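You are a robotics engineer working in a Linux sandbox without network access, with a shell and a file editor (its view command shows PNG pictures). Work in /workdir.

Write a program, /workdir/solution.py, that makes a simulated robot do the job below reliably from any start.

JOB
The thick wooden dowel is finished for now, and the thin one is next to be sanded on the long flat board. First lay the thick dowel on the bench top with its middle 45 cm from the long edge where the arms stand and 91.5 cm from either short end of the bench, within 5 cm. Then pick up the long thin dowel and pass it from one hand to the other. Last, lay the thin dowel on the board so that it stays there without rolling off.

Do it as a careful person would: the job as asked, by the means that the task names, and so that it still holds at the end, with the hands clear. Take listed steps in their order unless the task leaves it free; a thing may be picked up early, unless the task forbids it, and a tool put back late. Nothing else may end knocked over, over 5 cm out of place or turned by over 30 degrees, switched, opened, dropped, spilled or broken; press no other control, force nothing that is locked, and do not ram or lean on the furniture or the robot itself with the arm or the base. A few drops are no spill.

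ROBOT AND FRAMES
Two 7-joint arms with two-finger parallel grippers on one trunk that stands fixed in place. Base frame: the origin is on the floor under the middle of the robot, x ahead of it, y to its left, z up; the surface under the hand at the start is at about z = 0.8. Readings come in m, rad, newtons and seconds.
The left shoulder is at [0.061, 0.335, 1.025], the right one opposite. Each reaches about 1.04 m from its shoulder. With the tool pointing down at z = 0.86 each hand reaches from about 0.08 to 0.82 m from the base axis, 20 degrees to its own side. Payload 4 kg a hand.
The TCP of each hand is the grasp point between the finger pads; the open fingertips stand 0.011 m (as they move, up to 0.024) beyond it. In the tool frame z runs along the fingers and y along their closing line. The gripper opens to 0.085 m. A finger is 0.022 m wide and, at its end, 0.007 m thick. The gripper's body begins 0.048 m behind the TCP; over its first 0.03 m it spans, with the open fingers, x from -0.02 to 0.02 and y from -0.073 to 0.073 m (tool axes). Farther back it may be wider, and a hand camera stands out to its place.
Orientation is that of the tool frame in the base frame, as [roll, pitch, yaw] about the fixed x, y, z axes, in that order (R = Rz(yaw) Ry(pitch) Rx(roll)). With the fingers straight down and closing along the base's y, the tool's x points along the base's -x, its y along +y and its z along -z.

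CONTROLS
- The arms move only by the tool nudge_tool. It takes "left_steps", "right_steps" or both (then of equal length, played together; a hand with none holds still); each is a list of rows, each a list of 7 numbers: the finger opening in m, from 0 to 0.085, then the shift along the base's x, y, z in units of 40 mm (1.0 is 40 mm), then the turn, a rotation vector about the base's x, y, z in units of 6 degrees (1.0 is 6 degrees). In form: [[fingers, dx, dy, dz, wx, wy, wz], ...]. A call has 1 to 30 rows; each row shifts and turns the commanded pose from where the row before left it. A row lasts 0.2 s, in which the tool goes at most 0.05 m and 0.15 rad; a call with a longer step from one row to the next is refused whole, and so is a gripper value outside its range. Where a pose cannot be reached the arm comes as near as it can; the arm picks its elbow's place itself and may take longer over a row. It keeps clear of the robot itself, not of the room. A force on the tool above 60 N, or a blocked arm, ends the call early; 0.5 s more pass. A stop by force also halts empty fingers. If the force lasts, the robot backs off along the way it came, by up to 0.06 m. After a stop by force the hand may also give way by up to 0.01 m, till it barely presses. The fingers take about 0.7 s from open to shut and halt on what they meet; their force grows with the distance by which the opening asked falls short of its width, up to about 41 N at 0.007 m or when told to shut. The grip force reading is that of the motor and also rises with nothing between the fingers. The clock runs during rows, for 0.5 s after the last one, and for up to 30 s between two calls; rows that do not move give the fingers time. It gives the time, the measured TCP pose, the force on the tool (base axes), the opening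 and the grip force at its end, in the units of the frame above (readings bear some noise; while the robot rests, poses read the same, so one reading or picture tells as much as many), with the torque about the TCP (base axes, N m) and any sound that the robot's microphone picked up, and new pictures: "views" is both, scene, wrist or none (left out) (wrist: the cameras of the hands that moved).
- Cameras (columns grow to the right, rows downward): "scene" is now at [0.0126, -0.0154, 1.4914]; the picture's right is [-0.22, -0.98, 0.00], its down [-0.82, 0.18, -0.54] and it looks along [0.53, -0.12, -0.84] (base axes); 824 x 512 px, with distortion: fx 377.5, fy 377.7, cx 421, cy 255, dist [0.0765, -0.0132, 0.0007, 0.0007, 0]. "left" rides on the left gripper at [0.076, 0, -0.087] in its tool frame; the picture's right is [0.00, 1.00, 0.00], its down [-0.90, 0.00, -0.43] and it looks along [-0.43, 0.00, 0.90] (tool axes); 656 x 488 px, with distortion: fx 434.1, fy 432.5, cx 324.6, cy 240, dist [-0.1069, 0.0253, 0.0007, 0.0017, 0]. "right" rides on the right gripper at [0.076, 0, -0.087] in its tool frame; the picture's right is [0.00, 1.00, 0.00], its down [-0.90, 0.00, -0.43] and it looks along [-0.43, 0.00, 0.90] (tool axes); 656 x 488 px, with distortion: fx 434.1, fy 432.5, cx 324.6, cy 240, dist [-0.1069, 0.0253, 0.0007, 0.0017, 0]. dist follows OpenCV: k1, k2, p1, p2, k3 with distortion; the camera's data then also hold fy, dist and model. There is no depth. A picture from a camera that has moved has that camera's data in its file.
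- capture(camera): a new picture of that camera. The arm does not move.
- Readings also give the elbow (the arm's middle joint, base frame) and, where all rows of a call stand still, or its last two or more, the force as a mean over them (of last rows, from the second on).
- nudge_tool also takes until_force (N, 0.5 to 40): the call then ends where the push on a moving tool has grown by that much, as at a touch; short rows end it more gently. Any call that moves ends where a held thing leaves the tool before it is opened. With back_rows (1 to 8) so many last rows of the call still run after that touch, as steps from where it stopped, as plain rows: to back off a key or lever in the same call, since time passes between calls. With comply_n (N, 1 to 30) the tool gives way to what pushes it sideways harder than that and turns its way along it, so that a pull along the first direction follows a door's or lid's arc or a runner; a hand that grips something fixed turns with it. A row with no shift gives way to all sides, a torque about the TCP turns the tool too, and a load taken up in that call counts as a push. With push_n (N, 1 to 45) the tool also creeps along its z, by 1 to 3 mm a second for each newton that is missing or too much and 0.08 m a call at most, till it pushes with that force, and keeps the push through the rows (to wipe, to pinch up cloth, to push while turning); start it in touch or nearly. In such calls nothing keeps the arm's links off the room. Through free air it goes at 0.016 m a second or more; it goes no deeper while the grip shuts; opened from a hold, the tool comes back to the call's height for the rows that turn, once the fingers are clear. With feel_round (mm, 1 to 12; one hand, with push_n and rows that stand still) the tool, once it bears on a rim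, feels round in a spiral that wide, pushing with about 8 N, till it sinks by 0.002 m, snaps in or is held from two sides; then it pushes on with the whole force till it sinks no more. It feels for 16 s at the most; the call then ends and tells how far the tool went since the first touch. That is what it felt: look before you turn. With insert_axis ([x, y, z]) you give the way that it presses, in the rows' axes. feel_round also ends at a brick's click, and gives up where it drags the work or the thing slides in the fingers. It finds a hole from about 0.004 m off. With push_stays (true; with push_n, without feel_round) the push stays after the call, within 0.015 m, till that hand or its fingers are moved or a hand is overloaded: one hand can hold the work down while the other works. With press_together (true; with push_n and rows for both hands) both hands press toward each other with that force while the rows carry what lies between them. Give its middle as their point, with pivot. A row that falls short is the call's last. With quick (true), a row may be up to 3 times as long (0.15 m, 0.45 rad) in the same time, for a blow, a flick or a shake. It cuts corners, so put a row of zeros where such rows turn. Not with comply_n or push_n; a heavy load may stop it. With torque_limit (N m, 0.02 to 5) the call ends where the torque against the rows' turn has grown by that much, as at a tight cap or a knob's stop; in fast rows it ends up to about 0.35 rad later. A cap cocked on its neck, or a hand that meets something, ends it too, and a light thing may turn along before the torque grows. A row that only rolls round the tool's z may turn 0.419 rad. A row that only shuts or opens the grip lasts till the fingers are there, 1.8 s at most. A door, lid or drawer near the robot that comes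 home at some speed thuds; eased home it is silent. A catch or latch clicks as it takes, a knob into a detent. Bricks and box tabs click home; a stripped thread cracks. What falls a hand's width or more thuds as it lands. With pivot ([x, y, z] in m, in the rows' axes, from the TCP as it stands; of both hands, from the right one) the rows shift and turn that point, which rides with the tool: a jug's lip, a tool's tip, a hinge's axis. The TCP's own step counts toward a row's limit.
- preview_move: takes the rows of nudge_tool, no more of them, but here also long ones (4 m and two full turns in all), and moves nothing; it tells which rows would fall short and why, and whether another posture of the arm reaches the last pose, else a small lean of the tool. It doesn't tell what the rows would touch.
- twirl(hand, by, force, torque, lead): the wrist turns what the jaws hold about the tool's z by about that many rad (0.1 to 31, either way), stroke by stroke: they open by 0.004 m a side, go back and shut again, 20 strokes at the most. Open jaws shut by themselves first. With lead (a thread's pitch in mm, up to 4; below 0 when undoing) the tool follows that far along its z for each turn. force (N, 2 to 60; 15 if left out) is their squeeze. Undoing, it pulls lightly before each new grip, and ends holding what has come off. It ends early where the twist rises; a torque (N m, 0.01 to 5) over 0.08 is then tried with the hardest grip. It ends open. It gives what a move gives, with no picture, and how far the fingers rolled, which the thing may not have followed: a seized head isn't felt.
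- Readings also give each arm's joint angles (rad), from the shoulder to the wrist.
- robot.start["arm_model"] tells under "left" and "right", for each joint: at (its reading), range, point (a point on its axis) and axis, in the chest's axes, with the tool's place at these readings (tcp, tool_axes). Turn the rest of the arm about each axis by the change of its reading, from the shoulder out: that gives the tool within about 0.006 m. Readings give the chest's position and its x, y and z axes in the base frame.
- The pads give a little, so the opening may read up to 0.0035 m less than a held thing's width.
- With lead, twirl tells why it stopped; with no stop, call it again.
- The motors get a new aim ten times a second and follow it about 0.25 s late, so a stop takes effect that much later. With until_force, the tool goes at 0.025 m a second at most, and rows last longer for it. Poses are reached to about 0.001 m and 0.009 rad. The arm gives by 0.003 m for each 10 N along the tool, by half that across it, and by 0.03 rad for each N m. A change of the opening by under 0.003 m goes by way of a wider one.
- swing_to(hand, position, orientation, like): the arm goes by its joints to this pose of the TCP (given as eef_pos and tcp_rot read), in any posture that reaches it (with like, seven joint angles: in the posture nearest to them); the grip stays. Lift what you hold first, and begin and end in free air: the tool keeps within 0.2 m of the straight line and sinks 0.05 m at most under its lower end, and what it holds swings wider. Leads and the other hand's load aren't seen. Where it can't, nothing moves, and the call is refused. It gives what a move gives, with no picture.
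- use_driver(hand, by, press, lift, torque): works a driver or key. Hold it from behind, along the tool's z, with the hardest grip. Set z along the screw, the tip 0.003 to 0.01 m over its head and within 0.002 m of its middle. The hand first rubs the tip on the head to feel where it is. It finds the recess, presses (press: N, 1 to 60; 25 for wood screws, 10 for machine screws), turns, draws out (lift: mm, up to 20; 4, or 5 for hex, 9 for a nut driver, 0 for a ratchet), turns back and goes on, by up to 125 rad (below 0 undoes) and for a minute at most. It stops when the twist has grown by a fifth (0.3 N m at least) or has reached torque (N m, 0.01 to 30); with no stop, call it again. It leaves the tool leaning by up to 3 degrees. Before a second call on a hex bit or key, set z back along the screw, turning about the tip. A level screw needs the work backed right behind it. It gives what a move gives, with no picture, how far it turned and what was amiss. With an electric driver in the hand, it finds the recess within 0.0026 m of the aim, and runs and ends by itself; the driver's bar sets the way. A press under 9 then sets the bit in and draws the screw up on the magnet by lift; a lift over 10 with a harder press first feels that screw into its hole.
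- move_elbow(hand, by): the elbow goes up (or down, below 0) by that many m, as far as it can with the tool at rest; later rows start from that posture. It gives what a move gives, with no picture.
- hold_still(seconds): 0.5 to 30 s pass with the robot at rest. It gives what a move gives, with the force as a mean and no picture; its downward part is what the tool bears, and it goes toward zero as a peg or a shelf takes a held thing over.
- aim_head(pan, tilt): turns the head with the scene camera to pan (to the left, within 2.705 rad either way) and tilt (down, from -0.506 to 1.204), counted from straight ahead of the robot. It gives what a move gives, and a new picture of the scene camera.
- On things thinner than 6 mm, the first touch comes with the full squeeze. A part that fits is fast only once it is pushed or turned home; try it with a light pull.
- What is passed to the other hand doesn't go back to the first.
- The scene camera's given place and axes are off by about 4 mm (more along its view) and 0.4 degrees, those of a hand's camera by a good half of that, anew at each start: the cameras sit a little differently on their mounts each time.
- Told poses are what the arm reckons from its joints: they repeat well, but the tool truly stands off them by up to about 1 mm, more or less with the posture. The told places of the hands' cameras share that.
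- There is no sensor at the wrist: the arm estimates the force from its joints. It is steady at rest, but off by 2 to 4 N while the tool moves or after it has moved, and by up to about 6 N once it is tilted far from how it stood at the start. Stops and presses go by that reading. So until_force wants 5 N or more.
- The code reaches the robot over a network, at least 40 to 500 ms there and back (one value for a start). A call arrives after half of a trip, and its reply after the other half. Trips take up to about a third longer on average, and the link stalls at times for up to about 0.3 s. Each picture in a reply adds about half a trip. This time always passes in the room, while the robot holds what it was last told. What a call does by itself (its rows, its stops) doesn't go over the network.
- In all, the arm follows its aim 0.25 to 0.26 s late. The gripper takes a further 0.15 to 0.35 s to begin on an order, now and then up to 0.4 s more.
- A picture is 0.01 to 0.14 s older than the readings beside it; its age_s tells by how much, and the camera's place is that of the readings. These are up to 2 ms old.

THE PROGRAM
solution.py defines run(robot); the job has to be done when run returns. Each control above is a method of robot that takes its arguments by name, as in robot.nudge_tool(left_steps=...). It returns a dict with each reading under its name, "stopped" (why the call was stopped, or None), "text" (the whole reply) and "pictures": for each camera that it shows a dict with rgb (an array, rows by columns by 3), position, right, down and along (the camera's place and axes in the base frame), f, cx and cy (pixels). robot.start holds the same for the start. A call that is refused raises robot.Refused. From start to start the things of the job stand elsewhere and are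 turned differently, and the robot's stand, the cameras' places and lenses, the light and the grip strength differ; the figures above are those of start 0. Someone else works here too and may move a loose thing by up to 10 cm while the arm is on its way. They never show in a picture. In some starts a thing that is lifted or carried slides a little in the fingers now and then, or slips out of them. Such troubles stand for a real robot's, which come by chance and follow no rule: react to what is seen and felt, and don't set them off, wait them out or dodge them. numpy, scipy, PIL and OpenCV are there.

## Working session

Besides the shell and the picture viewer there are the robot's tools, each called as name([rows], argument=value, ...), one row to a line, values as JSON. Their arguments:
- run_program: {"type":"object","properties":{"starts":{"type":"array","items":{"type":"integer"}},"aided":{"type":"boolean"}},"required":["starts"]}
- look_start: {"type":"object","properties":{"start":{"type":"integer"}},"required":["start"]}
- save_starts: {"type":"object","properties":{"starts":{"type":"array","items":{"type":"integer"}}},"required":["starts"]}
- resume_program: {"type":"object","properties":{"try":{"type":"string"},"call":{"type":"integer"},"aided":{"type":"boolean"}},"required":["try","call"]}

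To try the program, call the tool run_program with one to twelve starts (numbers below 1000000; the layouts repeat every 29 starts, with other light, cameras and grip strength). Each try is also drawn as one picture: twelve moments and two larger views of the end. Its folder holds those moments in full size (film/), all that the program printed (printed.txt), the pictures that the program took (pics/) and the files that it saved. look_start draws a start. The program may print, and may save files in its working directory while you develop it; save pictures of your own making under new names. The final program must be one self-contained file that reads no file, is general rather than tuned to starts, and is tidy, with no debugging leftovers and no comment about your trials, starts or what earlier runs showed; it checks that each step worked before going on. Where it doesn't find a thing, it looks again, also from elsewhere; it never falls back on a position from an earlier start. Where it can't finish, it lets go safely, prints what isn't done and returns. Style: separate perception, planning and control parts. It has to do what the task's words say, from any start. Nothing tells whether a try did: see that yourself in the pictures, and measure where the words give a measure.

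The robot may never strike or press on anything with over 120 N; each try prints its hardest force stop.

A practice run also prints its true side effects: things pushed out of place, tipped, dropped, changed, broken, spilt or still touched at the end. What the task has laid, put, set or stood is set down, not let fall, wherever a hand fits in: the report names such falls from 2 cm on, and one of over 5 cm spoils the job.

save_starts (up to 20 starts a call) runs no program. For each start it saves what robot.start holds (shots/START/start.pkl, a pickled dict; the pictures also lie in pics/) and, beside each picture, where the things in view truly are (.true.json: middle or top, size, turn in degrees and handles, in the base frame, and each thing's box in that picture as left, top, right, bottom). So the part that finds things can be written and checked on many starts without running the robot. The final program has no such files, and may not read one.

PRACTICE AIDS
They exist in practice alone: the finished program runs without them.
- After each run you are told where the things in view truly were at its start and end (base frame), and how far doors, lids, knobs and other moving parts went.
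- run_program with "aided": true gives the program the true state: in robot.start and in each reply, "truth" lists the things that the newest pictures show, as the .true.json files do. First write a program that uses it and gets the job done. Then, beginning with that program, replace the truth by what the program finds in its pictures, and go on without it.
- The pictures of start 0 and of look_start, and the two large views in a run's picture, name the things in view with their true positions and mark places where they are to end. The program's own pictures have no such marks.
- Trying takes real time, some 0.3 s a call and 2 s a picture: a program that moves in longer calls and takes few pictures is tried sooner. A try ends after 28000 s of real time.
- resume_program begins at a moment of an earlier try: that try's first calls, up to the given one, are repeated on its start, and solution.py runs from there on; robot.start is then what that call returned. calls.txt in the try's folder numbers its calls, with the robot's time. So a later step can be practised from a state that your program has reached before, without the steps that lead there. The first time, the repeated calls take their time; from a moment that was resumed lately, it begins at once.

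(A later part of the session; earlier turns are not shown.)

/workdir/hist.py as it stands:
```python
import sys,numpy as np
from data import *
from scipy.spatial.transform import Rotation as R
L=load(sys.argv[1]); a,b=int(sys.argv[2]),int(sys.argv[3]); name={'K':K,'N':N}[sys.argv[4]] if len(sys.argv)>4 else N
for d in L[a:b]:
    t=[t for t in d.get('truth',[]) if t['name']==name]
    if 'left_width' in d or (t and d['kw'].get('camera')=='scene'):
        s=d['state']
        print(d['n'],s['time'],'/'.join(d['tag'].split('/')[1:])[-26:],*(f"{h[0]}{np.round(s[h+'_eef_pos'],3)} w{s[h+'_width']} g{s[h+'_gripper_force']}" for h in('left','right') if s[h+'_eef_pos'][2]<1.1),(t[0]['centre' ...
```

run_program(starts=[58,59,60,61,62], aided=true)

```text
start 58: the program ran to its end; ended at 150 s after 80 calls; force stops 0; side effects: none; picture: runs/008_start58/film.png
truly, at the start (base frame, m): thick four-spot dowel middle [0.266, 0.078, 0.854], turned 92.0 degrees; bench top top [0.49, 0.045, 0.8], turned 90.0 degrees; thin dowel middle [0.489, -0.183, 0.808], turned -93.0 degrees; backer board top top [0.281, -0.032, 0.838], turned 93.0 degrees; backer board middle [0.281, -0.032, 0.819], turned 93.0 degrees; cordless drill middle [0.349, -0.558, 0.936], turned -62.0 degrees; drill speed switch middle [0.357, -0.572, 1.028], slid to 0.0 (shut 0.0, open 0.014); pencil middle [0.415, 0.5, 0.804], turned 114.0 degrees; battery pack middle [0.348, -0.556, 0.823], turned -62.0 degrees; spare bar clamp middle [0.663, -0.638, 0.811], turned -80.0 degrees; spare bar clamp release lever middle [0.595, -0.575, 0.81], turned to -0.0 degrees (shut 0.0, open 22.0)
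truly, at the end (base frame, m): thick four-spot dowel middle [0.652, 0.042, 0.816], turned 89.0 degrees; bench top top [0.49, 0.045, 0.8], turned 90.0 degrees; thin dowel middle [0.284, -0.02, 0.846], turned -87.0 degrees; backer board top top [0.281, -0.032, 0.838], turned 93.0 degrees; drill speed switch middle [0.357, -0.572, 1.028], slid to 0.0 (shut 0.0, open 0.014); cordless drill middle [0.349, -0.558, 0.936], turned -62.0 degrees; drill chuck middle [0.406, -0.665, 0.996], turned to 0.0 degrees (shut 0.0, open 360.0); pencil middle [0.415, 0.5, 0.804], turned 114.0 degrees; battery pack middle [0.348, -0.556, 0.823], turned -62.0 degrees; coarse sanding block middle [0.52, 0.59, 0.816], turned 102.0 degrees; tape measure middle [0.29, 0.62, 0.833], turned 110.0 degrees; spare bar clamp release lever middle [0.595, -0.575, 0.81], turned to -0.0 degrees (shut 0.0, open 22.0)
truly, parts that move: drill speed switch slides from 0 (shut) to 14 (open) mm: 0 at the start, 0 to 0 on the way, 0 at the end; spare bar clamp release lever turns from 0 (shut) to 22 (open) degrees: -0 at the start, -0 to -0 on the way, -0 at the end; drill chuck turns from 0 (shut) to 360 (open) degrees: 0 at the start, 0 to 0 on the way, 0 at the end; spare bar clamp trigger turns from 0 (shut) to 24 (open) degrees: -0 at the start, -0 to -0 on the way, -0 at the end; spare bar clamp sliding jaw slides from 0 (shut) to 155 (open) mm: 35 at the start, 35 to 35 on the way, 35 at the end
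The job is done.

start 59: the program ran to its end; ended at 349 s after 197 calls; force stops 0; side effects: none; picture: runs/008_start59/film.png
truly, at the start (base frame, m): thick four-spot dowel middle [0.316, 0.078, 0.854], turned 92.0 degrees; bench top top [0.54, 0.045, 0.8], turned 90.0 degrees; thin dowel middle [0.51, -0.082, 0.808], turned -91.0 degrees; backer board top top [0.331, -0.032, 0.838], turned 93.0 degrees; backer board middle [0.331, -0.032, 0.819], turned 93.0 degrees; cordless drill middle [0.399, -0.558, 0.936], turned -62.0 degrees; drill speed switch middle [0.407, -0.572, 1.028], slid to 0.0 (shut 0.0, open 0.014); pencil middle [0.465, 0.5, 0.804], turned 114.0 degrees; battery pack middle [0.398, -0.556, 0.823], turned -62.0 degrees; spare bar clamp release lever middle [0.646, -0.574, 0.81], turned to -0.0 degrees (shut 0.0, open 22.0); spare bar clamp middle [0.713, -0.638, 0.811], turned -80.0 degrees; coarse sanding block middle [0.57, 0.59, 0.816], turned 102.0 degrees
truly, at the end (base frame, m): thick four-spot dowel middle [0.7, 0.044, 0.816], turned 90.0 degrees; bench top top [0.54, 0.045, 0.8], turned 90.0 degrees; thin dowel middle [0.398, -0.027, 0.808], turned -87.0 degrees; backer board top top [0.331, -0.032, 0.838], turned 93.0 degrees; drill speed switch middle [0.407, -0.572, 1.028], slid to 0.0 (shut 0.0, open 0.014); drill direction switch middle [0.402, -0.55, 0.962], slid to 0.006 (shut -0.006, open 0.006); cordless drill middle [0.399, -0.558, 0.936], turned -62.0 degrees; drill chuck middle [0.456, -0.665, 0.996], turned to 0.0 degrees (shut 0.0, open 360.0); battery pack middle [0.398, -0.556, 0.823], turned -62.0 degrees; pencil middle [0.465, 0.5, 0.804], turned 114.0 degrees; tape measure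 middle [0.34, 0.62, 0.833], turned 110.0 degrees; coarse sanding block middle [0.57, 0.59, 0.816], turned 102.0 degrees
truly, parts that move: drill speed switch slides from 0 (shut) to 14 (open) mm: 0 at the start, 0 to 0 on the way, 0 at the end; spare bar clamp release lever turns from 0 (shut) to 22 (open) degrees: -0 at the start, -0 to -0 on the way, -0 at the end; drill chuck turns from 0 (shut) to 360 (open) degrees: 0 at the start, 0 to 0 on the way, 0 at the end; drill direction switch slides from -6 (shut) to 6 (open) mm: 6 at the start, 6 to 6 on the way, 6 at the end
Setback: the left hand did not get to its aim (out of reach)
Setback: the left hand did not get to its aim (out of reach)
Setback: the left hand met something on its way (stopped in row 15 (left hand): the force on the tool changed 
Setback: the left hand met something on its way (stopped in row 15 (left hand): the force on the tool changed 
Setback: the left hand met something on its way (stopped in row 15 (left hand): the force on the tool changed 
Setback: the left hand met something on its way (stopped in row 14 (left hand): the force on the tool changed 
Setback: the left hand met something on its way (stopped in row 14 (left hand): the force on the tool changed 
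Setback: the left hand met something on its way (stopped in row 15 (left hand): the force on the tool changed 
Setback: the left hand met something on its way (stopped in row 15 (left hand): the force on the tool changed 
Setback: the left hand met something on its way (stopped in row 15 (left hand): the force on the tool changed 
Setback: the left hand met something on its way (stopped in row 15 (left hand): the force on the tool changed 
Setback: the left hand met something on its way (stopped in row 14 (left hand): the force on the tool changed 
Not done: lay the thin dowel on the board

start 60: the program ran to its end; ended at 149 s after 79 calls; force stops 0; side effects: none; picture: runs/008_start60/film.png
truly, at the start (base frame, m): thick four-spot dowel middle [0.216, 0.028, 0.854], turned 92.0 degrees; bench top top [0.44, -0.005, 0.8], turned 90.0 degrees; thin dowel middle [0.423, -0.195, 0.808], turned -86.0 degrees; backer board top top [0.231, -0.082, 0.838], turned 93.0 degrees; cordless drill middle [0.299, -0.608, 0.936], turned -62.0 degrees; spare bar clamp middle [0.613, -0.688, 0.811], turned -80.0 degrees; drill speed switch middle [0.307, -0.622, 1.028], slid to 0.0 (shut 0.0, open 0.014); spare bar clamp release lever middle [0.545, -0.625, 0.81], turned to -0.0 degrees (shut 0.0, open 22.0); spare bar clamp trigger middle [0.518, -0.659, 0.811], turned to -0.0 degrees (shut 0.0, open 24.0); battery pack middle [0.298, -0.606, 0.823], turned -62.0 degrees; spare bar clamp sliding jaw middle [0.566, -0.672, 0.811], slid to 0.035 (shut 0.0, open 0.155); pencil middle [0.365, 0.45, 0.804], turned 114.0 degrees; drill chuck middle [0.356, -0.715, 0.996], turned to 0.0 degrees (shut 0.0, open 360.0); backer board middle [0.231,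 -0.082, 0.819], turned 93.0 degrees
truly, at the end (base frame, m): thick four-spot dowel middle [0.609, -0.005, 0.816], turned 90.0 degrees; bench top top [0.44, -0.005, 0.8], turned 90.0 degrees; thin dowel middle [0.232, -0.069, 0.846], turned -88.0 degrees; backer board top top [0.231, -0.082, 0.838], turned 93.0 degrees; drill speed switch middle [0.307, -0.622, 1.028], slid to 0.0 (shut 0.0, open 0.014); cordless drill middle [0.299, -0.608, 0.936], turned -62.0 degrees; drill chuck middle [0.356, -0.715, 0.996], turned to 0.0 degrees (shut 0.0, open 360.0); coarse sanding block middle [0.47, 0.54, 0.816], turned 102.0 degrees; pencil middle [0.365, 0.45, 0.804], turned 114.0 degrees; battery pack middle [0.298, -0.606, 0.823], turned -62.0 degrees; fine sanding block middle [0.6, 0.58, 0.816], turned 82.0 degrees; tape measure middle [0.24, 0.57, 0.833], turned 110.0 degrees
truly, parts that move: drill speed switch slides from 0 (shut) to 14 (open) mm: 0 at the start, 0 to 0 on the way, 0 at the end; spare bar clamp release lever turns from 0 (shut) to 22 (open) degrees: -0 at the start, -0 to -0 on the way, -0 at the end; spare bar clamp trigger turns from 0 (shut) to 24 (open) degrees: -0 at the start, -0 to -0 on the way, -0 at the end; spare bar clamp sliding jaw slides from 0 (shut) to 155 (open) mm: 35 at the start, 35 to 35 on the way, 35 at the end; drill chuck turns from 0 (shut) to 360 (open) degrees: 0 at the start, 0 to 0 on the way, 0 at the end
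The job is done.

start 61: the program ran to its end; ended at 207 s after 119 calls; force stops 0; side effects: none; picture: runs/008_start61/film.png
truly, at the start (base frame, m): thick four-spot dowel middle [0.216, 0.128, 0.854], turned 92.0 degrees; bench top top [0.44, 0.095, 0.8], turned 90.0 degrees; thin dowel middle [0.45, -0.005, 0.808], turned 85.0 degrees; backer board top top [0.231, 0.018, 0.838], turned 93.0 degrees; backer board middle [0.231, 0.018, 0.819], turned 93.0 degrees; pencil middle [0.365, 0.55, 0.804], turned 114.0 degrees; cordless drill middle [0.299, -0.508, 0.936], turned -62.0 degrees; drill speed switch middle [0.307, -0.522, 1.028], slid to 0.0 (shut 0.0, open 0.014); coarse sanding block middle [0.47, 0.64, 0.816], turned 102.0 degrees
truly, at the end (base frame, m): thick four-spot dowel middle [0.591, 0.093, 0.816], turned 90.0 degrees; bench top top [0.44, 0.095, 0.8], turned 90.0 degrees; thin dowel middle [0.226, 0.026, 0.846], turned 94.0 degrees; backer board top top [0.231, 0.018, 0.838], turned 93.0 degrees; drill speed switch middle [0.307, -0.522, 1.028], slid to 0.0 (shut 0.0, open 0.014); drill direction switch middle [0.302, -0.5, 0.962], slid to 0.006 (shut -0.006, open 0.006); drill chuck middle [0.356, -0.615, 0.996], turned to 0.0 degrees (shut 0.0, open 360.0); cordless drill middle [0.299, -0.508, 0.936], turned -62.0 degrees; battery pack middle [0.298, -0.506, 0.823], turned -62.0 degrees; spare bar clamp release lever middle [0.546, -0.524, 0.81], turned to -0.0 degrees (shut 0.0, open 22.0); spare bar clamp trigger middle [0.519, -0.559, 0.811], turned to -0.0 degrees (shut 0.0, open 24.0); pencil middle [0.365, 0.55, 0.804], turned 114.0 degrees; spare bar clamp middle [0.613, -0.588, 0.811], turned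 -80.0 degrees; spare bar clamp sliding jaw middle [0.566, -0.571, 0.811], slid to 0.035 (shut 0.0, open 0.155); coarse sanding block middle [0.47, 0.64, 0.816], turned 102.0 degrees
truly, parts that move: drill speed switch slides from 0 (shut) to 14 (open) mm: 0 at the start, 0 to 0 on the way, 0 at the end; drill chuck turns from 0 (shut) to 360 (open) degrees: 0 at the start, 0 to 0 on the way, 0 at the end; spare bar clamp release lever turns from 0 (shut) to 22 (open) degrees: -0 at the start, -0 to -0 on the way, -0 at the end; spare bar clamp trigger turns from 0 (shut) to 24 (open) degrees: -0 at the start, -0 to -0 on the way, -0 at the end; spare bar clamp sliding jaw slides from 0 (shut) to 155 (open) mm: 35 at the start, 35 to 35 on the way, 35 at the end; drill direction switch slides from -6 (shut) to 6 (open) mm: 6 at the start, 6 to 6 on the way, 6 at the end
Setback: the left hand does not hold the thick dowel
Setback: the left hand does not hold the thin dowel
The job is done.

start 62: the program ran to its end; ended at 143 s after 80 calls; force stops 0; side effects: none; picture: runs/008_start62/film.png
truly, at the start (base frame, m): thick four-spot dowel middle [0.266, 0.078, 0.854], turned 92.0 degrees; bench top top [0.49, 0.045, 0.8], turned 90.0 degrees; thin dowel middle [0.489, -0.179, 0.808], turned -92.0 degrees; backer board top top [0.281, -0.032, 0.838], turned 93.0 degrees; backer board middle [0.281, -0.032, 0.819], turned 93.0 degrees; wood chip middle [0.335, -0.058, 0.801], turned 100.0 degrees; drill speed switch middle [0.357, -0.572, 1.028], slid to 0.0 (shut 0.0, open 0.014); cordless drill middle [0.349, -0.558, 0.936], turned -62.0 degrees; pencil middle [0.415, 0.5, 0.804], turned 114.0 degrees; battery pack middle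 [0.348, -0.556, 0.823], turned -62.0 degrees
truly, at the end (base frame, m): thick four-spot dowel middle [0.65, 0.046, 0.816], turned 90.0 degrees; bench top top [0.49, 0.045, 0.8], turned 90.0 degrees; thin dowel middle [0.283, -0.029, 0.846], turned -87.0 degrees; backer board top top [0.281, -0.032, 0.838], turned 93.0 degrees; drill speed switch middle [0.357, -0.572, 1.028], slid to 0.0 (shut 0.0, open 0.014); drill direction switch middle [0.351, -0.55, 0.962], slid to 0.006 (shut -0.006, open 0.006); cordless drill middle [0.349, -0.558, 0.936], turned -62.0 degrees; drill chuck middle [0.406, -0.665, 0.996], turned to 0.0 degrees (shut 0.0, open 360.0); pencil middle [0.415, 0.5, 0.804], turned 114.0 degrees; battery pack middle [0.348, -0.556, 0.823], turned -62.0 degrees; coarse sanding block middle [0.52, 0.59, 0.816], turned 102.0 degrees; tape measure middle [0.29, 0.62, 0.833], turned 110.0 degrees; spare bar clamp release lever middle [0.595, -0.575, 0.81], turned to -0.0 degrees (shut 0.0, open 22.0)
truly, parts that move: drill speed switch slides from 0 (shut) to 14 (open) mm: 0 at the start, 0 to 0 on the way, 0 at the end; drill chuck turns from 0 (shut) to 360 (open) degrees: 0 at the start, 0 to 0 on the way, 0 at the end; spare bar clamp release lever turns from 0 (shut) to 22 (open) degrees: -0 at the start, -0 to -0 on the way, -0 at the end; drill direction switch slides from -6 (shut) to 6 (open) mm: 6 at the start, 6 to 6 on the way, 6 at the end; spare bar clamp trigger turns from 0 (shut) to 24 (open) degrees: -0 at the start, -0 to -0 on the way, -0 at the end; spare bar clamp sliding jaw slides from 0 (shut) to 155 (open) mm: 35 at the start, 35 to 35 on the way, 35 at the end
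The job is done.
```

```bash
cd /workdir && python rep.py runs/008_* | cut -c1-700 | sed 's/stopped in row.*got)//'; python hist.py runs/008_start59 20 27 K; python hist.py runs/008_start59 75 92 N;  python hist.py runs/008_start61 21 27 K; python hist.py runs/008_start61 76 86 N
```

```text
== runs/008_start58 grip 33.4 t 149.0 min elbow z 1.2311 1.372 q7 -2.761 -2.196
   worst {'board': [2.0, 3.7, 0.0, 0.3], 'thick dowel': [-3.1, 2.4, 0.0, 0.9], 'thin dowel': [-2.7, 3.4, 0.0, 0.1]}
   [0] plan 14 [] | [15] support 0.0003 | [39] support 0.0003 | [50] level G(right al-59.0 ab17.4 p-0.05) | [58] level G(left al65.0 ab14.9 p0.05) | [80] The job is done.
== runs/008_start59 grip 24.3 t 348.4 min elbow z 1.1631 1.35 q7 -2.601 -2.15
   worst {'board': [6.3, -4.5, 0.0, 0.8], 'thick dowel': [11.9, 1.1, 0.0, 0.9], 'thin dowel': [4.4, 1.0, 0.0, 0.5]}
   [0] plan 1 [('lay_thick/carry', 0.2), ('lay_thin/carry', 0.6)] | [15] support -0.0002 | [23] injected drop | [23] Setback: the left hand did not get to its aim (out of reach) | [35] support 0.0001 | [59] support -0.0001 | [70] level G(right al-59.1 ab17.7 p0.17) | [78] level G(left al61.0 ab16.4 p-0.19) | [81] injected drop | [81] Setback: the left hand did not get to its aim (out of reach) | [92] Setback: the left hand met something on its way ( | [103] Setback: the left hand met something on its way (stopped in row 15 (left han
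== runs/008_start60 grip 25.3 t 147.8 min elbow z 1.2597 1.3301 q7 -2.885 -2.15
   worst {'board': [-7.9, 1.6, 0.0, 0.3], 'thick dowel': [5.7, 1.2, 0.0, 0.4], 'thin dowel': [-1.9, 0.8, 0.0, 0.5]}
   [0] plan 25 [] | [15] support -0.0004 | [38] support -0.0004 | [49] level G(right al-58.8 ab18.0 p-0.54) | [57] level G(left al63.3 ab15.3 p-0.56) | [79] The job is done.
== runs/008_start61 grip 29.4 t 206.0 min elbow z 1.2969 1.358 q7 -2.868 -2.412
   worst {'board': [8.2, -6.7, 0.0, 0.6], 'thick dowel': [5.9, -1.5, 0.0, -0.6], 'thin dowel': [7.0, -1.2, 0.0, -0.7]}
   [0] plan 3 [('lay_thick/carry', 0.95), ('lay_thin/carry', 1.0)] | [15] support 0.0000 | [23] injected drop | [23] Setback: the left hand does not hold the thick dowel | [35] support 0.0002 | [58] support 0.0001 | [69] level G(right al-59.0 ab17.5 p-0.13) | [77] level G(left al63.1 ab16.6 p-0.10) | [80] injected drop | [80] Setback: the left hand does not hold the thin dowel | [92] support -0.0000 | [95] found board [0.2239, 0.0258, 0.819, 93.59, 0.0] err [ 8.2 -6.7  0.   0.6] advance/pick/locate/look/view | [106] found board [0.224, 0.0258, 0.819, 93.62, 0.0] err [ 8.2 -6.6  0.   0.6] advance/lay_thin/locate/look/view | [119] The job is done.
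== runs/008_start62 grip 27.2 t 142.3 min elbow z 1.2389 1.3711 q7 -2.758 -2.189
   worst {'board': [10.0, 3.0, 0.0, 0.4], 'thick dowel': [5.9, 3.5, 0.0, 0.6], 'thin dowel': [7.1, 3.2, 0.0, 0.7]}
   [0] plan 24 [] | [15] support 0.0003 | [38] support 0.0005 | [49] level G(right al-57.0 ab17.9 p0.08) | [57] level G(left al64.9 ab16.7 p0.21) | [80] The job is done.
20 51.5 lay_thick/pick/grip l[0.315 0.09  0.865] w0.0317 g23.9 ([0.315, 0.078, 0.854], 92.0, 1)
21 52.7 lay_thick/lift/carry/move l[0.315 0.09  0.89 ] w0.0317 g24.3 ([0.316, 0.078, 0.878], 92.0, 1)
22 55.6 hick/carry/move/nudge_tool l[0.436 0.077 0.889] w0.0381 g0.0 ([0.441, 0.064, 0.816], 91.0, 10)
23 57.2 hick/carry/move/nudge_tool l[0.436 0.077 0.889] w0.0 g18.5 ([0.441, 0.064, 0.816], 91.0, 10)
24 59.0 survey/park/rise l[0.435 0.077 0.951] w0.0 g18.8 ([0.441, 0.064, 0.816], 91.0, 10)
25 61.5 survey/park ([0.441, 0.064, 0.816], 91.0, 10)
26 64.2 survey/park ([0.441, 0.064, 0.816], 91.0, 10)
75 144.2 pass_thin/move l[0.514 0.049 0.904] w0.0156 g23.3 r[ 0.524 -0.113  0.966] w0.0563 g0.0 ([0.518, -0.016, 0.888], -86.0, 0)
76 146.6 pass_thin/park l[0.514 0.049 0.904] w0.0156 g23.5 ([0.518, -0.016, 0.888], -86.0, 0)
77 149.0 pass_thin/park l[0.514 0.049 0.904] w0.0156 g24.0 ([0.518, -0.017, 0.888], -86.0, 0)
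78 149.0 pass_thin/level/view l[0.514 0.049 0.904] w0.0156 g24.0 ([0.518, -0.017, 0.888], -86.0, 0)
79 150.3 pass_thin/level/carry/move l[0.514 0.047 0.905] w0.0156 g24.1 ([0.518, -0.019, 0.888], -86.0, 0)
80 152.7 thin/carry/move/nudge_tool l[0.362 0.037 0.905] w0.0216 g0.1 ([0.398, -0.027, 0.808], -87.0, 15)
81 154.2 thin/carry/move/nudge_tool l[0.363 0.037 0.904] w0.0 g19.1 ([0.398, -0.027, 0.808], -87.0, 18)
82 155.8 survey/park/rise l[0.362 0.037 0.951] w0.0 g19.5 ([0.398, -0.027, 0.808], -87.0, 18)
83 158.4 survey/park ([0.398, -0.027, 0.808], -87.0, 18)
84 161.0 survey/park ([0.398, -0.027, 0.808], -87.0, 18)
85 161.0 survey/look/view ([0.398, -0.027, 0.808], -87.0, 18)
88 167.3 pick/move l[ 0.398 -0.024  0.915] w0.0563 g0.0 ([0.398, -0.027, 0.808], -87.0, 18)
89 167.3 pick/locate/look/view l[ 0.398 -0.024  0.915] w0.0563 g0.0 ([0.398, -0.027, 0.808], -87.0, 18)
21 53.6 lay_thick/lift/carry/move l[0.216 0.134 0.889] w0.0316 g29.2 ([0.216, 0.128, 0.877], 92.0, 0)
22 59.2 hick/carry/move/nudge_tool l[0.598 0.094 0.89 ] w0.038 g0.1 ([0.591, 0.091, 0.816], 90.0, 4)
23 60.9 hick/carry/move/nudge_tool l[0.599 0.094 0.889] w0.0 g22.3 ([0.591, 0.091, 0.816], 90.0, 4)
24 62.7 survey/park/rise l[0.599 0.094 0.95 ] w0.0 g22.7 ([0.591, 0.091, 0.816], 90.0, 4)
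25 65.3 survey/park ([0.591, 0.091, 0.816], 90.0, 4)
26 68.1 survey/park ([0.591, 0.091, 0.816], 90.0, 4)
76 148.8 pass_thin/park l[0.408 0.104 0.904] w0.0156 g28.9 ([0.412, 0.038, 0.887], 93.0, 1)
77 148.8 pass_thin/level/view l[0.408 0.104 0.904] w0.0156 g28.9 ([0.412, 0.038, 0.887], 93.0, 1)
78 150.1 pass_thin/level/carry/move l[0.408 0.104 0.904] w0.0156 g28.4 ([0.412, 0.038, 0.887], 93.0, 1)
79 153.7 thin/carry/move/nudge_tool l[0.228 0.094 0.906] w0.0216 g0.0 ([0.231, 0.027, 0.846], 93.0, 0)
80 155.4 thin/carry/move/nudge_tool l[0.228 0.094 0.906] w0.0 g23.0 ([0.231, 0.027, 0.846], 93.0, 0)
81 157.0 survey/park/rise l[0.227 0.093 0.95 ] w0.0 g23.6 ([0.231, 0.027, 0.846], 93.0, 0)
82 159.8 survey/park ([0.231, 0.027, 0.846], 93.0, 0)
83 162.4 survey/park ([0.231, 0.027, 0.846], 93.0, 0)
84 162.4 survey/look/view ([0.231, 0.027, 0.846], 93.0, 0)
```

```bash
cd /workdir && ls && cat build.sh && wc -l p_*.py && cat p_head.py p_view.py
```

```text
aided.py
build.sh
ctl.py
data.py
dbg.py
devwrap.py
ev1.py
ev2.py
ev3.py
geo.py
hist.py
inhand.py
inj.py
layouts.txt
logwrap.py
mkinj.py
mont.py
p_bench.py
p_ctl.py
p_find.py
p_find_v1.py
p_head.py
p_held.py
p_job.py
p_plan.py
p_view.py
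percep.py
pics
rect.py
rep.py
runs
shots
solution.py
start0
summ.py
v
cd /workdir
cat p_head.py p_view.py p_find.py p_bench.py p_held.py p_plan.py p_ctl.py p_job.py > percep.py
cat percep.py devwrap.py $1 > solution.py
   84 p_bench.py
  117 p_ctl.py
  167 p_find.py
   63 p_find_v1.py
  115 p_head.py
   26 p_held.py
  215 p_job.py
   86 p_plan.py
   91 p_view.py
  964 total
"""Lay the thick dowel aside, pass the thin one between the hands, lay it on the board."""

from dataclasses import dataclass, replace

import cv2
import numpy as np
from scipy.ndimage import gaussian_filter1d, maximum_filter1d, uniform_filter1d
from scipy.spatial.transform import Rotation

HANDS = ("left", "right")
SIDE = {"left": 1.0, "right": -1.0}
UP = np.array([0.0, 0.0, 1.0])
BENCH_Z = 0.8
BENCH_LENGTH = 1.83
WORK_CENTRE = np.array([0.55, 0.0, BENCH_Z])
EDGE_CONTRAST = 0.16
WARMER = np.array([1.0, 0.0, -1.0]) / 0.15
REDDER = np.array([1.0, 0.0, -0.4]) / 0.25
ROW = 0.004
MIN_SHARE = 0.3
SHOULDER = np.array([0.061, 0.335, 1.025])
ARM_LENGTH, HAND_LENGTH = 0.72, 0.3
GOAL_DEPTH = 0.45
END_CLEARANCE = 0.05
WIDE_OPEN = 0.085
FREE_STRIDE, CARRY_STRIDE, SLOW_STRIDE = 0.045, 0.022, 0.012
CLEAR_Z = 0.95
PARK = np.array([0.44, 0.42, 1.2])
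PARK_JOINTS = [-0.24, 0.2, 0.0, 1.13, 0.0, 1.8, -1.34]
LOOKOUTS = [(PARK, 0.4), (np.array([0.55, 0.3, 1.2]), 0.65), (np.array([0.36, 0.5, 1.2]), 0.25)]
HEAD_TILT = 0.98
HOVER, LOW = 0.09, 0.016
GIVER, RECEIVER = "right", "left"
HAND_GAP = 0.122
MAX_ROUNDS = 14
LAY_THICK = "lay the thick dowel at its place on the bench"
PASS_THIN = "pass the thin dowel from one hand to the other"
LAY_THIN = "lay the thin dowel on the board"


def unit(vector):
    return vector / np.linalg.norm(vector)


def heading(yaw):
    return np.array([np.cos(yaw), np.sin(yaw), 0.0])


def square_to(axis):
    """Level direction square to an axis; away from the robot if the axis points to its left."""
    return unit(np.cross(axis, UP))


@dataclass(frozen=True)
class Shape:
    """Size of a long wooden thing."""
    name: str
    length: float
    width: float
    height: float
    round: bool

    def half_outline(self, slant):
        """Half its width as seen on a level plane through its axis; slant: tangent of the view."""
        if self.round:
            return self.width / 2 * np.hypot(1.0, slant)
        return self.width / 2 + self.height / 2 * np.abs(slant)


THICK = Shape("thick dowel", 0.762, 0.032, 0.032, True)
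THIN = Shape("thin dowel", 0.914, 0.016, 0.016, True)
BOARD = Shape("board", 0.66, 0.089, 0.038, False)
CARRY_Z = {THICK: BENCH_Z + 0.078, THIN: BENCH_Z + 0.088}
TIP_CLEARANCE = {THICK: 0.004, THIN: 0.0012}


@dataclass(frozen=True)
class Bar:
    """A dowel or the board in space; its axis points to the robot's left."""
    shape: Shape
    middle: np.ndarray
    axis: np.ndarray

    @property
    def across(self):
        return square_to(self.axis)

    @property
    def yaw(self):
        return np.arctan2(self.axis[1], self.axis[0])

    def at(self, along):
        return self.middle + np.multiply.outer(along, self.axis)

    def raised(self, height):
        return replace(self, middle=self.middle + height * UP)

    def at_height(self, z):
        """The bar level at that height."""
        return Bar(self.shape, np.r_[self.middle[:2], z], heading(self.yaw))

    def distance(self, other):
        """How far its middle half lies from that of another bar."""
        along = np.array([-1, 1]) * self.shape.length / 4
        return np.linalg.norm(self.at(along) - other.at(along), axis=1).max()

    def offset(self, point):
        """How far a point lies from the middle: along and across."""
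        shift = point - self.middle
        return shift @ self.axis, shift @ self.across


def tool_pose(reading, hand):
    return (np.array(reading[f"{hand}_eef_pos"]),
            Rotation.from_euler("xyz", reading[f"{hand}_tcp_rot"]))


# ---------------------------------------------------------------- perception

def joint_points(model, reading, hand):
    """Places of an arm's seven joints in the base frame."""
    arm = model[hand]
    turn, shift, points = Rotation.identity(), np.zeros(3), []
    for now, then, point, axis in zip(reading[f"{hand}_joint angles"], arm["at"],
                                      np.array(arm["point"]), np.array(arm["axis"])):
        points.append(turn.apply(point) + shift)
        turn = turn * Rotation.from_rotvec(unit(axis) * (now - then))
        shift = points[-1] - turn.apply(point)
    return np.array(points) @ np.array(reading["chest axes"]) + reading["chest position"]


def robot_capsules(model, reading, camera):
    """Capsules (end, end, radius) that cover what a camera can see of the robot."""
    capsules = []
    for hand in HANDS:
        place, turn = tool_pose(reading, hand)
        gap = reading[f"{hand}_width"] / 2
        parts = []
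        for side in (1, -1):
            for edge in (0.007, -0.007):
                parts.append(([edge, side * (gap + 0.005), 0.02],
                              [edge, side * (gap + 0.005), -0.02], 0.007))
            parts.append(([0, side * (gap + 0.018), -0.005], [0, side * 0.055, -0.06], 0.019))
        if camera != hand:
            parts += [([0, 0, -0.06], [0, 0, -0.16], 0.05),
                      ([0.07, 0, -0.1], [0.05, 0, -0.17], 0.045)]
            joints = joint_points(model, reading, hand)
            joints[0] -= 0.05 * UP
            capsules += zip(joints[:-1], joints[1:], (0.062, 0.06, 0.06, 0.06, 0.052, 0.05))
        capsules += [(place + turn.apply(a), place + turn.apply(b), r) for a, b, r in parts]
    return capsules


class View:
    """One picture with its camera; what the robot itself hides in it counts as unseen."""

    def __init__(self, camera, picture, capsules):
        self.camera = camera
        self.weight = 0.5 if camera == "scene" else 1.0
        self.origin = np.array(picture["position"])
        self.axes = np.array([picture["right"], picture["down"], picture["along"]])
        self.focal = np.array([picture["f"], picture.get("fy", picture["f"])])
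        self.centre = np.array([picture["cx"], picture["cy"]])
        self.dist = np.array(picture.get("dist", np.zeros(5)), float)
        rgb = cv2.GaussianBlur(picture["rgb"].astype(np.float32), (0, 0), 0.6)
        self.colour = np.log(rgb + 12.0)
        self.colour[self._hidden(rgb.shape[:2], capsules)] = np.nan
        # Bare softwood reflects far more blue than the oiled bench, in light and in shade.
        self.pale = self.colour[..., 2] - 0.5 * self.colour[..., 0]

    def error(self, point):
        """How far off the camera's mount may make a point seem, in metres."""
        return (0.002 + 0.004 * np.linalg.norm(point - self.origin)) * (2 if self.camera == "scene" else 1)

    def _hidden(self, size, capsules, step=4):
        rows, cols = np.mgrid[step / 2:size[0]:step, step / 2:size[1]:step]
        flat = cv2.undistortPoints(
            ((np.stack([cols, rows], -1) - self.centre) / self.focal).reshape(-1, 1, 2),
            np.eye(3), self.dist)[:, 0]
        self.field = np.max(np.sum(flat ** 2, 1)) * 1.05
        rays = np.c_[flat, np.ones(len(flat))] @ self.axes
        rays /= np.linalg.norm(rays, axis=1, keepdims=True)
        hidden = np.zeros(len(rays), bool)
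        for a, b, radius in capsules:
            a, link = a - self.origin, b - a
            ray_a, ray_link = rays @ a, rays @ link
            share = np.clip((ray_a * ray_link - a @ link) / (link @ link - ray_link ** 2 + 1e-9), 0, 1)
            depth = ray_a + share * ray_link
            miss = a @ a + share * (2 * a @ link + share * (link @ link)) - depth ** 2
            hidden |= (depth > 0) & (miss < radius ** 2)
        hidden = hidden.reshape(rows.shape).astype(np.uint8)
        return cv2.resize(hidden, size[::-1], interpolation=cv2.INTER_NEAREST) > 0

    def sample(self, image, points):
        """Values of an image of this view at a 2-D grid of points; NaN where unseen."""
        local = ((points - self.origin) @ self.axes.T).astype(np.float32)
        depth = np.maximum(local[..., 2], 1e-3)
        x, y = local[..., 0] / depth, local[..., 1] / depth
        r2 = np.minimum(x * x + y * y, 100.0)
        k1, k2, p1, p2, k3 = self.dist.tolist()
        gain = 1 + r2 * (k1 + r2 * (k2 + r2 * k3))
        u = self.focal[0] * (x * gain + 2 * p1 * x * y + p2 * (r2 + 2 * x * x)) + self.centre[0]
        v = self.focal[1] * (y * gain + 2 * p2 * x * y + p1 * (r2 + 2 * y * y)) + self.centre[1]
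        u[r2 > self.field] = -10
        return cv2.remap(image, u.astype(np.float32), v.astype(np.float32), cv2.INTER_LINEAR,
                         borderMode=cv2.BORDER_CONSTANT, borderValue=(np.nan,) * 3)
```

```bash
cd /workdir && cat p_find.py p_bench.py p_held.py
```

```text
def level_grid(origin, axis, along, across):
    """Points of a plane through origin: rows along axis, columns level and square to it."""
    return origin + along[:, None, None] * axis + across[None, :, None] * square_to(axis)


def steps(reach, step):
    return np.arange(-round(reach / step), round(reach / step) + 1) * step


def rise(view, values, origin, step):
    """Height of the step in values at each column, whatever the picture's sharpness there."""
    pixel = np.linalg.norm(origin - view.origin) / view.focal[0]
    sigma = max(0.0015, pixel) / step
    slope = gaussian_filter1d(values, sigma, axis=1, order=1, truncate=2.5)
    return slope * np.sqrt(2 * np.pi) * np.hypot(sigma, 1.2 * pixel / step)


def outline(view, shape, origin, axis, along, across):
    """Per grid point, 0 to 1: how clearly a pale bar's two edges flank it (NaN: unseen)."""
    step = across[1] - across[0]
    pale = view.sample(view.pale, level_grid(origin, axis, along, across))
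    slope = rise(view, pale, origin, step)
    sideways, sight = square_to(axis), origin - view.origin
    slant = (sight @ sideways + across) / -(sight @ np.cross(sideways, axis))
    half, columns = shape.half_outline(slant) / step, np.arange(len(across))
    seen = np.isfinite(slope)
    slope = np.nan_to_num(slope)
    strength = np.inf
    for side in (-1, 1):
        fall = -side * slope
        crest = np.where(fall >= maximum_filter1d(fall, 3, axis=1), fall, 0.0)
        edge = np.clip(np.round(columns + side * half), 0, len(across) - 1).astype(int)
        tolerance = 2 * round((0.002 if shape.round else 0.003) / step) + 1
        found = np.where(seen, maximum_filter1d(crest, tolerance, axis=1), np.nan)
        strength = np.minimum(strength, found[:, edge])
    return np.clip(strength / EDGE_CONTRAST, 0, 1), pale, slope, half


def sheared(image, lean):
    """The image with a line of that lean (columns per row) set upright about the middle row."""
    shear = np.float32([[1, lean, -lean * (image.shape[0] - 1) / 2], [0, 1, 0]])
    return cv2.warpAffine(image.astype(np.float32), shear, image.shape[::-1],
                          flags=cv2.INTER_LINEAR | cv2.WARP_INVERSE_MAP)


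def search_bar(views, shape, origin, axis, reach):
    """Roughly the best bar in a plane through origin, within 16 degrees of axis."""
    along, across = steps(reach + shape.length / 2, 0.006), steps(reach + 0.18, 0.002)
    evidence = 0.0
    for view in views:
        strength = outline(view, shape, origin, axis, along, across)[0]
        slack = 2 * round(view.error(origin) / 0.002) + 1
        votes = maximum_filter1d(np.nan_to_num(strength), slack, axis=1) - 0.35
        evidence = evidence + np.where(np.isfinite(strength), votes, 0.0)
    best, sideways = (-np.inf, None), square_to(axis)
    for lean in steps(0.288, 0.008):
        rows = round(shape.length / np.hypot(1, lean) / 0.006)
        score = cv2.blur(sheared(evidence, lean * 3), (3, rows), borderType=cv2.BORDER_CONSTANT)
        row, column = np.unravel_index(np.argmax(score), score.shape)
        if score[row, column] > best[0]:
            middle = origin + along[row] * axis + (across[column] + lean * along[row]) * sideways
            best = (score[row, column], Bar(shape, middle, unit(axis + lean * sideways)))
    return best[1]


@dataclass(frozen=True)
class Trace:
    """What one view shows of a bar."""
    view: View
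    points: np.ndarray  # two points on the sight lines to its axis; none if it does not show
    presence: np.ndarray  # along it: 1 seen, 0 hidden, -1 surely not there


def trace_bar(view, guess, along):
    """Follows a bar in one view, near where it is expected."""
    slack = 0.004 + 2 * view.error(guess.middle)
    across = steps(guess.shape.width + slack + 0.035, 0.001)
    strength, pale, slope, half = outline(view, guess.shape, guess.middle, guess.axis, along, across)
    inside = np.abs(along) < guess.shape.length / 2
    seen = np.isfinite(strength[:, len(across) // 2]) & inside
    if seen.sum() < 10:
        return Trace(view, np.empty((0, 3)), np.zeros(len(along)))
    votes = np.nan_to_num(strength) ** 2 * inside[:, None]
    leans = steps(0.03, 0.002)
    score = np.array([uniform_filter1d(sheared(votes, lean * ROW / 0.001).sum(0), 5) for lean in leans])
    score[np.abs(across + leans[:, None] * along[seen].mean()) > slack] = 0
    turn, column = np.unravel_index(np.argmax(score), score.shape)
    rows = np.arange(len(along))
    columns = np.round(column + leans[turn] * along / 0.001).astype(int)
    strength, pale = strength[rows, columns], pale[rows, columns]
    clear = (strength > 0.6) & np.isfinite(pale) & inside
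    if clear.sum() < 10:
        return Trace(view, np.empty((0, 3)), np.where(np.isfinite(strength), -0.2, 0.0))
    duller = np.clip((np.median(pale[clear]) - pale) / EDGE_CONTRAST, 0.3, 1)
    presence = np.nan_to_num(np.where(strength > 0.45, (strength - 0.45) / 0.55,
                                      (strength - 0.45) / 0.45 * duller))
    centres = 0.0
    for side in (-1, 1):
        window = np.round(columns + side * half[columns]).astype(int)[clear, None] + np.arange(-3, 4)
        weight = np.maximum(-side * slope[rows[clear, None], window], 1e-6) ** 4
        centres = centres + np.sum(across[window] * weight, 1) / weight.sum(1) / 2
    spots = along[clear].mean() + along[clear].std() * np.array([-1, 1])
    offsets = np.polyval(np.polyfit(along[clear], centres, 1), spots)
    return Trace(view, guess.at(spots) + offsets[:, None] * guess.across, presence)


def middle_along(traces, shape, along):
    """Where along the line the bar's length fits best, and how much of it is then borne out."""
    presence = sum(trace.presence * trace.view.weight for trace in traces)
    score = uniform_filter1d(presence, round(shape.length / ROW), mode="constant")
    score[np.abs(along) > along[-1] - shape.length / 2] = -np.inf
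    middle = np.mean(along[score > score.max() - 0.002])
    inside = presence[np.abs(along - middle) < shape.length / 2]
    return middle, np.mean(inside > 0.25) - 2 * np.mean(inside < -0.25)


def resting(bar, board):
    """The bar at the height where the bench, the board or both bear it."""
    half = bar.shape.length / 2
    level = Bar(bar.shape, bar.middle * [1, 1, 0], heading(bar.yaw))
    along, height, slope = steps(half, 0.004), BENCH_Z, 0.0
    if board is not None:
        lengthwise, sideways = board.offset(level.at(along))
        over = along[(np.abs(lengthwise) < BOARD.length / 2) & (np.abs(sideways) < BOARD.width / 2)]
        if len(over) and over[0] <= 0 <= over[-1]:
            height += BOARD.height
        elif len(over):
            edge = over[np.argmin(np.abs(over))]
            slope = np.sign(edge) * BOARD.height / (half + abs(edge))
            height += abs(slope) * half
    return Bar(bar.shape, level.middle + (height + bar.shape.height / 2) * UP, unit(level.axis + slope * UP))


def fit_bar(views, guess, board):
    """Refines a resting bar from all views: (share of it borne out, bar)."""
    along = steps(guess.shape.length / 2 + 0.2, ROW)
    bar = resting(guess, board)
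    for _ in range(3):
        traces = [trace_bar(view, bar, along) for view in views]
        spots = [(*bar.offset(point), 1 / trace.view.error(point))
                 for trace in traces for point in trace.points]
        if not spots:
            return 0.0, bar
        lengthwise, sideways, weight = np.array(spots).T
        lean, shift = np.polyfit(lengthwise, sideways, 1, w=weight)
        middle, share = middle_along(traces, bar.shape, along)
        bar = resting(Bar(bar.shape, bar.at(middle) + (shift + lean * middle) * bar.across,
                          unit(bar.axis + lean * bar.across)), board)
    return share, bar


def find_bar(views, shape, board, near=None):
    """The bar as it rests, sought near an earlier place, then all over the bench; or None."""
    searches = [[(near.middle, near.yaw, 0.15)]] if near else []
    searches += [[(WORK_CENTRE, np.radians(degrees), 0.4) for degrees in turns]
                 for turns in ([90], [60, 120, 30, 150, 0])]
    heights = [BENCH_Z] + ([BENCH_Z + BOARD.height] if board else [])
    for search in searches:
        fits = [fit_bar(views, search_bar(views, shape, np.r_[place[:2], z + shape.height / 2],
                                          heading(yaw), reach), board)
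                for place, yaw, reach in search for z in heights]
        share, bar = max(fits, key=lambda fit: fit[0])
        if share > MIN_SHARE:
            return bar
    return None


@dataclass(frozen=True)
class Bench:
    """The bench top, by the middle and direction of the long edge at the robot."""
    edge: np.ndarray
    axis: np.ndarray

    def at(self, depth, along=0.0):
        return self.edge + depth * square_to(self.axis) + along * self.axis


def border_votes(views, origin, axis, along, across, slack, mix):
    """Votes that a mix of the colours steps up at each grid point, and how many views could tell."""
    step = across[1] - across[0]
    votes = np.full((len(views), len(along), len(across)), np.nan)
    for vote, view in zip(votes, views):
        colour = view.sample(view.colour, level_grid(origin, axis, along, across))
        change = rise(view, colour @ mix, origin, step)
        seen, change = np.isfinite(change), np.nan_to_num(change)
        crest = np.where(change >= maximum_filter1d(change, 3, axis=1), np.clip(change, 0, 1), 0)
        vote[seen] = maximum_filter1d(crest, 2 * round(slack / step) + 1, axis=1)[seen]
    return np.nansum(votes, 0), np.isfinite(votes).sum(0)


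def line_share(votes, seen, lean=0.0):
    """Mean vote along each line of a lean; a line that is hardly seen gets little."""
    return sheared(votes, lean).sum(0) / np.maximum(sheared(seen, lean).sum(0), 25)


def find_near_edge(views, inside):
    """A point on the bench's near edge and its direction, given a point on the bench; or None.

    Edges on the floor do not line up between the head's and the hands' cameras."""
    origin, axis = np.array([inside[0] - 0.25, 0.0, BENCH_Z]), heading(np.pi / 2)
    along, across = steps(0.6, 0.006), steps(0.4, 0.002)
    kinds = [border_votes([view for view in views if (view.camera == "scene") == scene],
                          origin, axis, along, across, slack, WARMER)
             for scene, slack in ((True, 0.022), (False, 0.004))]
    leans = steps(0.25, 0.005)
    score = np.array([uniform_filter1d(line_share(*kinds[0], lean * 3) * line_share(*kinds[1], lean * 3), 5)
                      for lean in leans])
    score[across + leans[:, None] * inside[1] > 0.25 - 0.02] = 0
    if score.max() < 0.2:
        return None
    innermost = np.flatnonzero(score.max(0) > 0.6 * score.max())[-1]
    score[:, :max(innermost - 6, 0)] = 0
    turn, column = np.unravel_index(np.argmax(score), score.shape)
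    return origin + across[column] * square_to(axis), unit(axis + leans[turn] * square_to(axis))


def find_bench(views, inside):
    """The bench from its near edge and both short ends; or None."""
    near = find_near_edge(views, inside)
    if near is None:
        return None
    point, axis = near
    depth, across = steps(0.35, 0.006), steps(0.35, 0.003)
    shares = []
    for side in (1, -1):
        end = point + 0.4 * square_to(axis) + side * BENCH_LENGTH / 2 * axis
        votes = border_votes(views, end, side * square_to(axis), depth, across, 0.012, REDDER)
        shares.append(uniform_filter1d(line_share(*votes), 7)[::-side])
    left, right = np.meshgrid(across, across, indexing="ij")
    score = np.where(np.abs(left - right) < 0.045, np.minimum.outer(*shares) + np.add.outer(*shares), 0)
    best = np.unravel_index(np.argmax(score), score.shape)
    if min(shares[0][best[0]], shares[1][best[1]]) < 0.35:
        return None
    return Bench(point + (left[best] + right[best]) / 2 * axis, axis)


def find_clutter(views, bench, board):
    """Points of the bench top around the board's line that no view shows as wood."""
    grid = level_grid(board.middle * [1, 1, 0] + BENCH_Z * UP, board.axis, steps(0.75, 0.005), steps(0.15, 0.005))
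    wood, seen = np.zeros(grid.shape[:2], bool), np.zeros(grid.shape[:2], bool)
    for view in views:
        colour = view.sample(view.colour, grid)
        if np.isfinite(colour).any():
            red, green, _ = np.moveaxis(colour - np.nanmedian(colour, (0, 1)), -1, 0)
            wood |= (red > -0.65) & (red - green > -0.4)
            seen |= np.isfinite(red)
    on_bench = (grid - bench.edge) @ square_to(bench.axis) > 0.015
    blocked = cv2.morphologyEx((seen & ~wood & on_bench).astype(np.uint8), cv2.MORPH_OPEN, np.ones((3, 3)))
    return grid[blocked > 0]


def sight_correction(view, known, board):
    """The small turn that makes a view show a resting bar where it is known to be."""
    share, seen = fit_bar([view], known, board)
    if share < MIN_SHARE or seen.distance(known) > 0.04:
        return Rotation.identity()
    along = np.array([-1, 1]) * known.shape.length / 4
    sights = [[unit(point - view.origin) for point in bar.at(along)] for bar in (known, seen)]
    return Rotation.align_vectors(*sights)[0]


def find_held(view, expected, closing):
    """A dowel in the fingers, from a view cut with the plane midway between the pads; or None."""
    shape = expected.shape
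    along = steps(shape.length / 2 + 0.1, ROW)
    trace = trace_bar(view, search_bar([view], shape, expected.middle, expected.axis, 0.05), along)
    if not len(trace.points):
        return None
    sight = np.cross(*(trace.points - view.origin))
    axis = unit(np.cross(sight, closing))
    axis *= np.sign(axis @ expected.axis)
    middle = np.linalg.solve([sight, closing, axis],
                             [sight @ view.origin, closing @ expected.middle, axis @ expected.middle])
    shift, share = middle_along([trace_bar(view, Bar(shape, middle, axis), along)], shape, along)
    return Bar(shape, middle + shift * axis, axis) if share > MIN_SHARE else None
```

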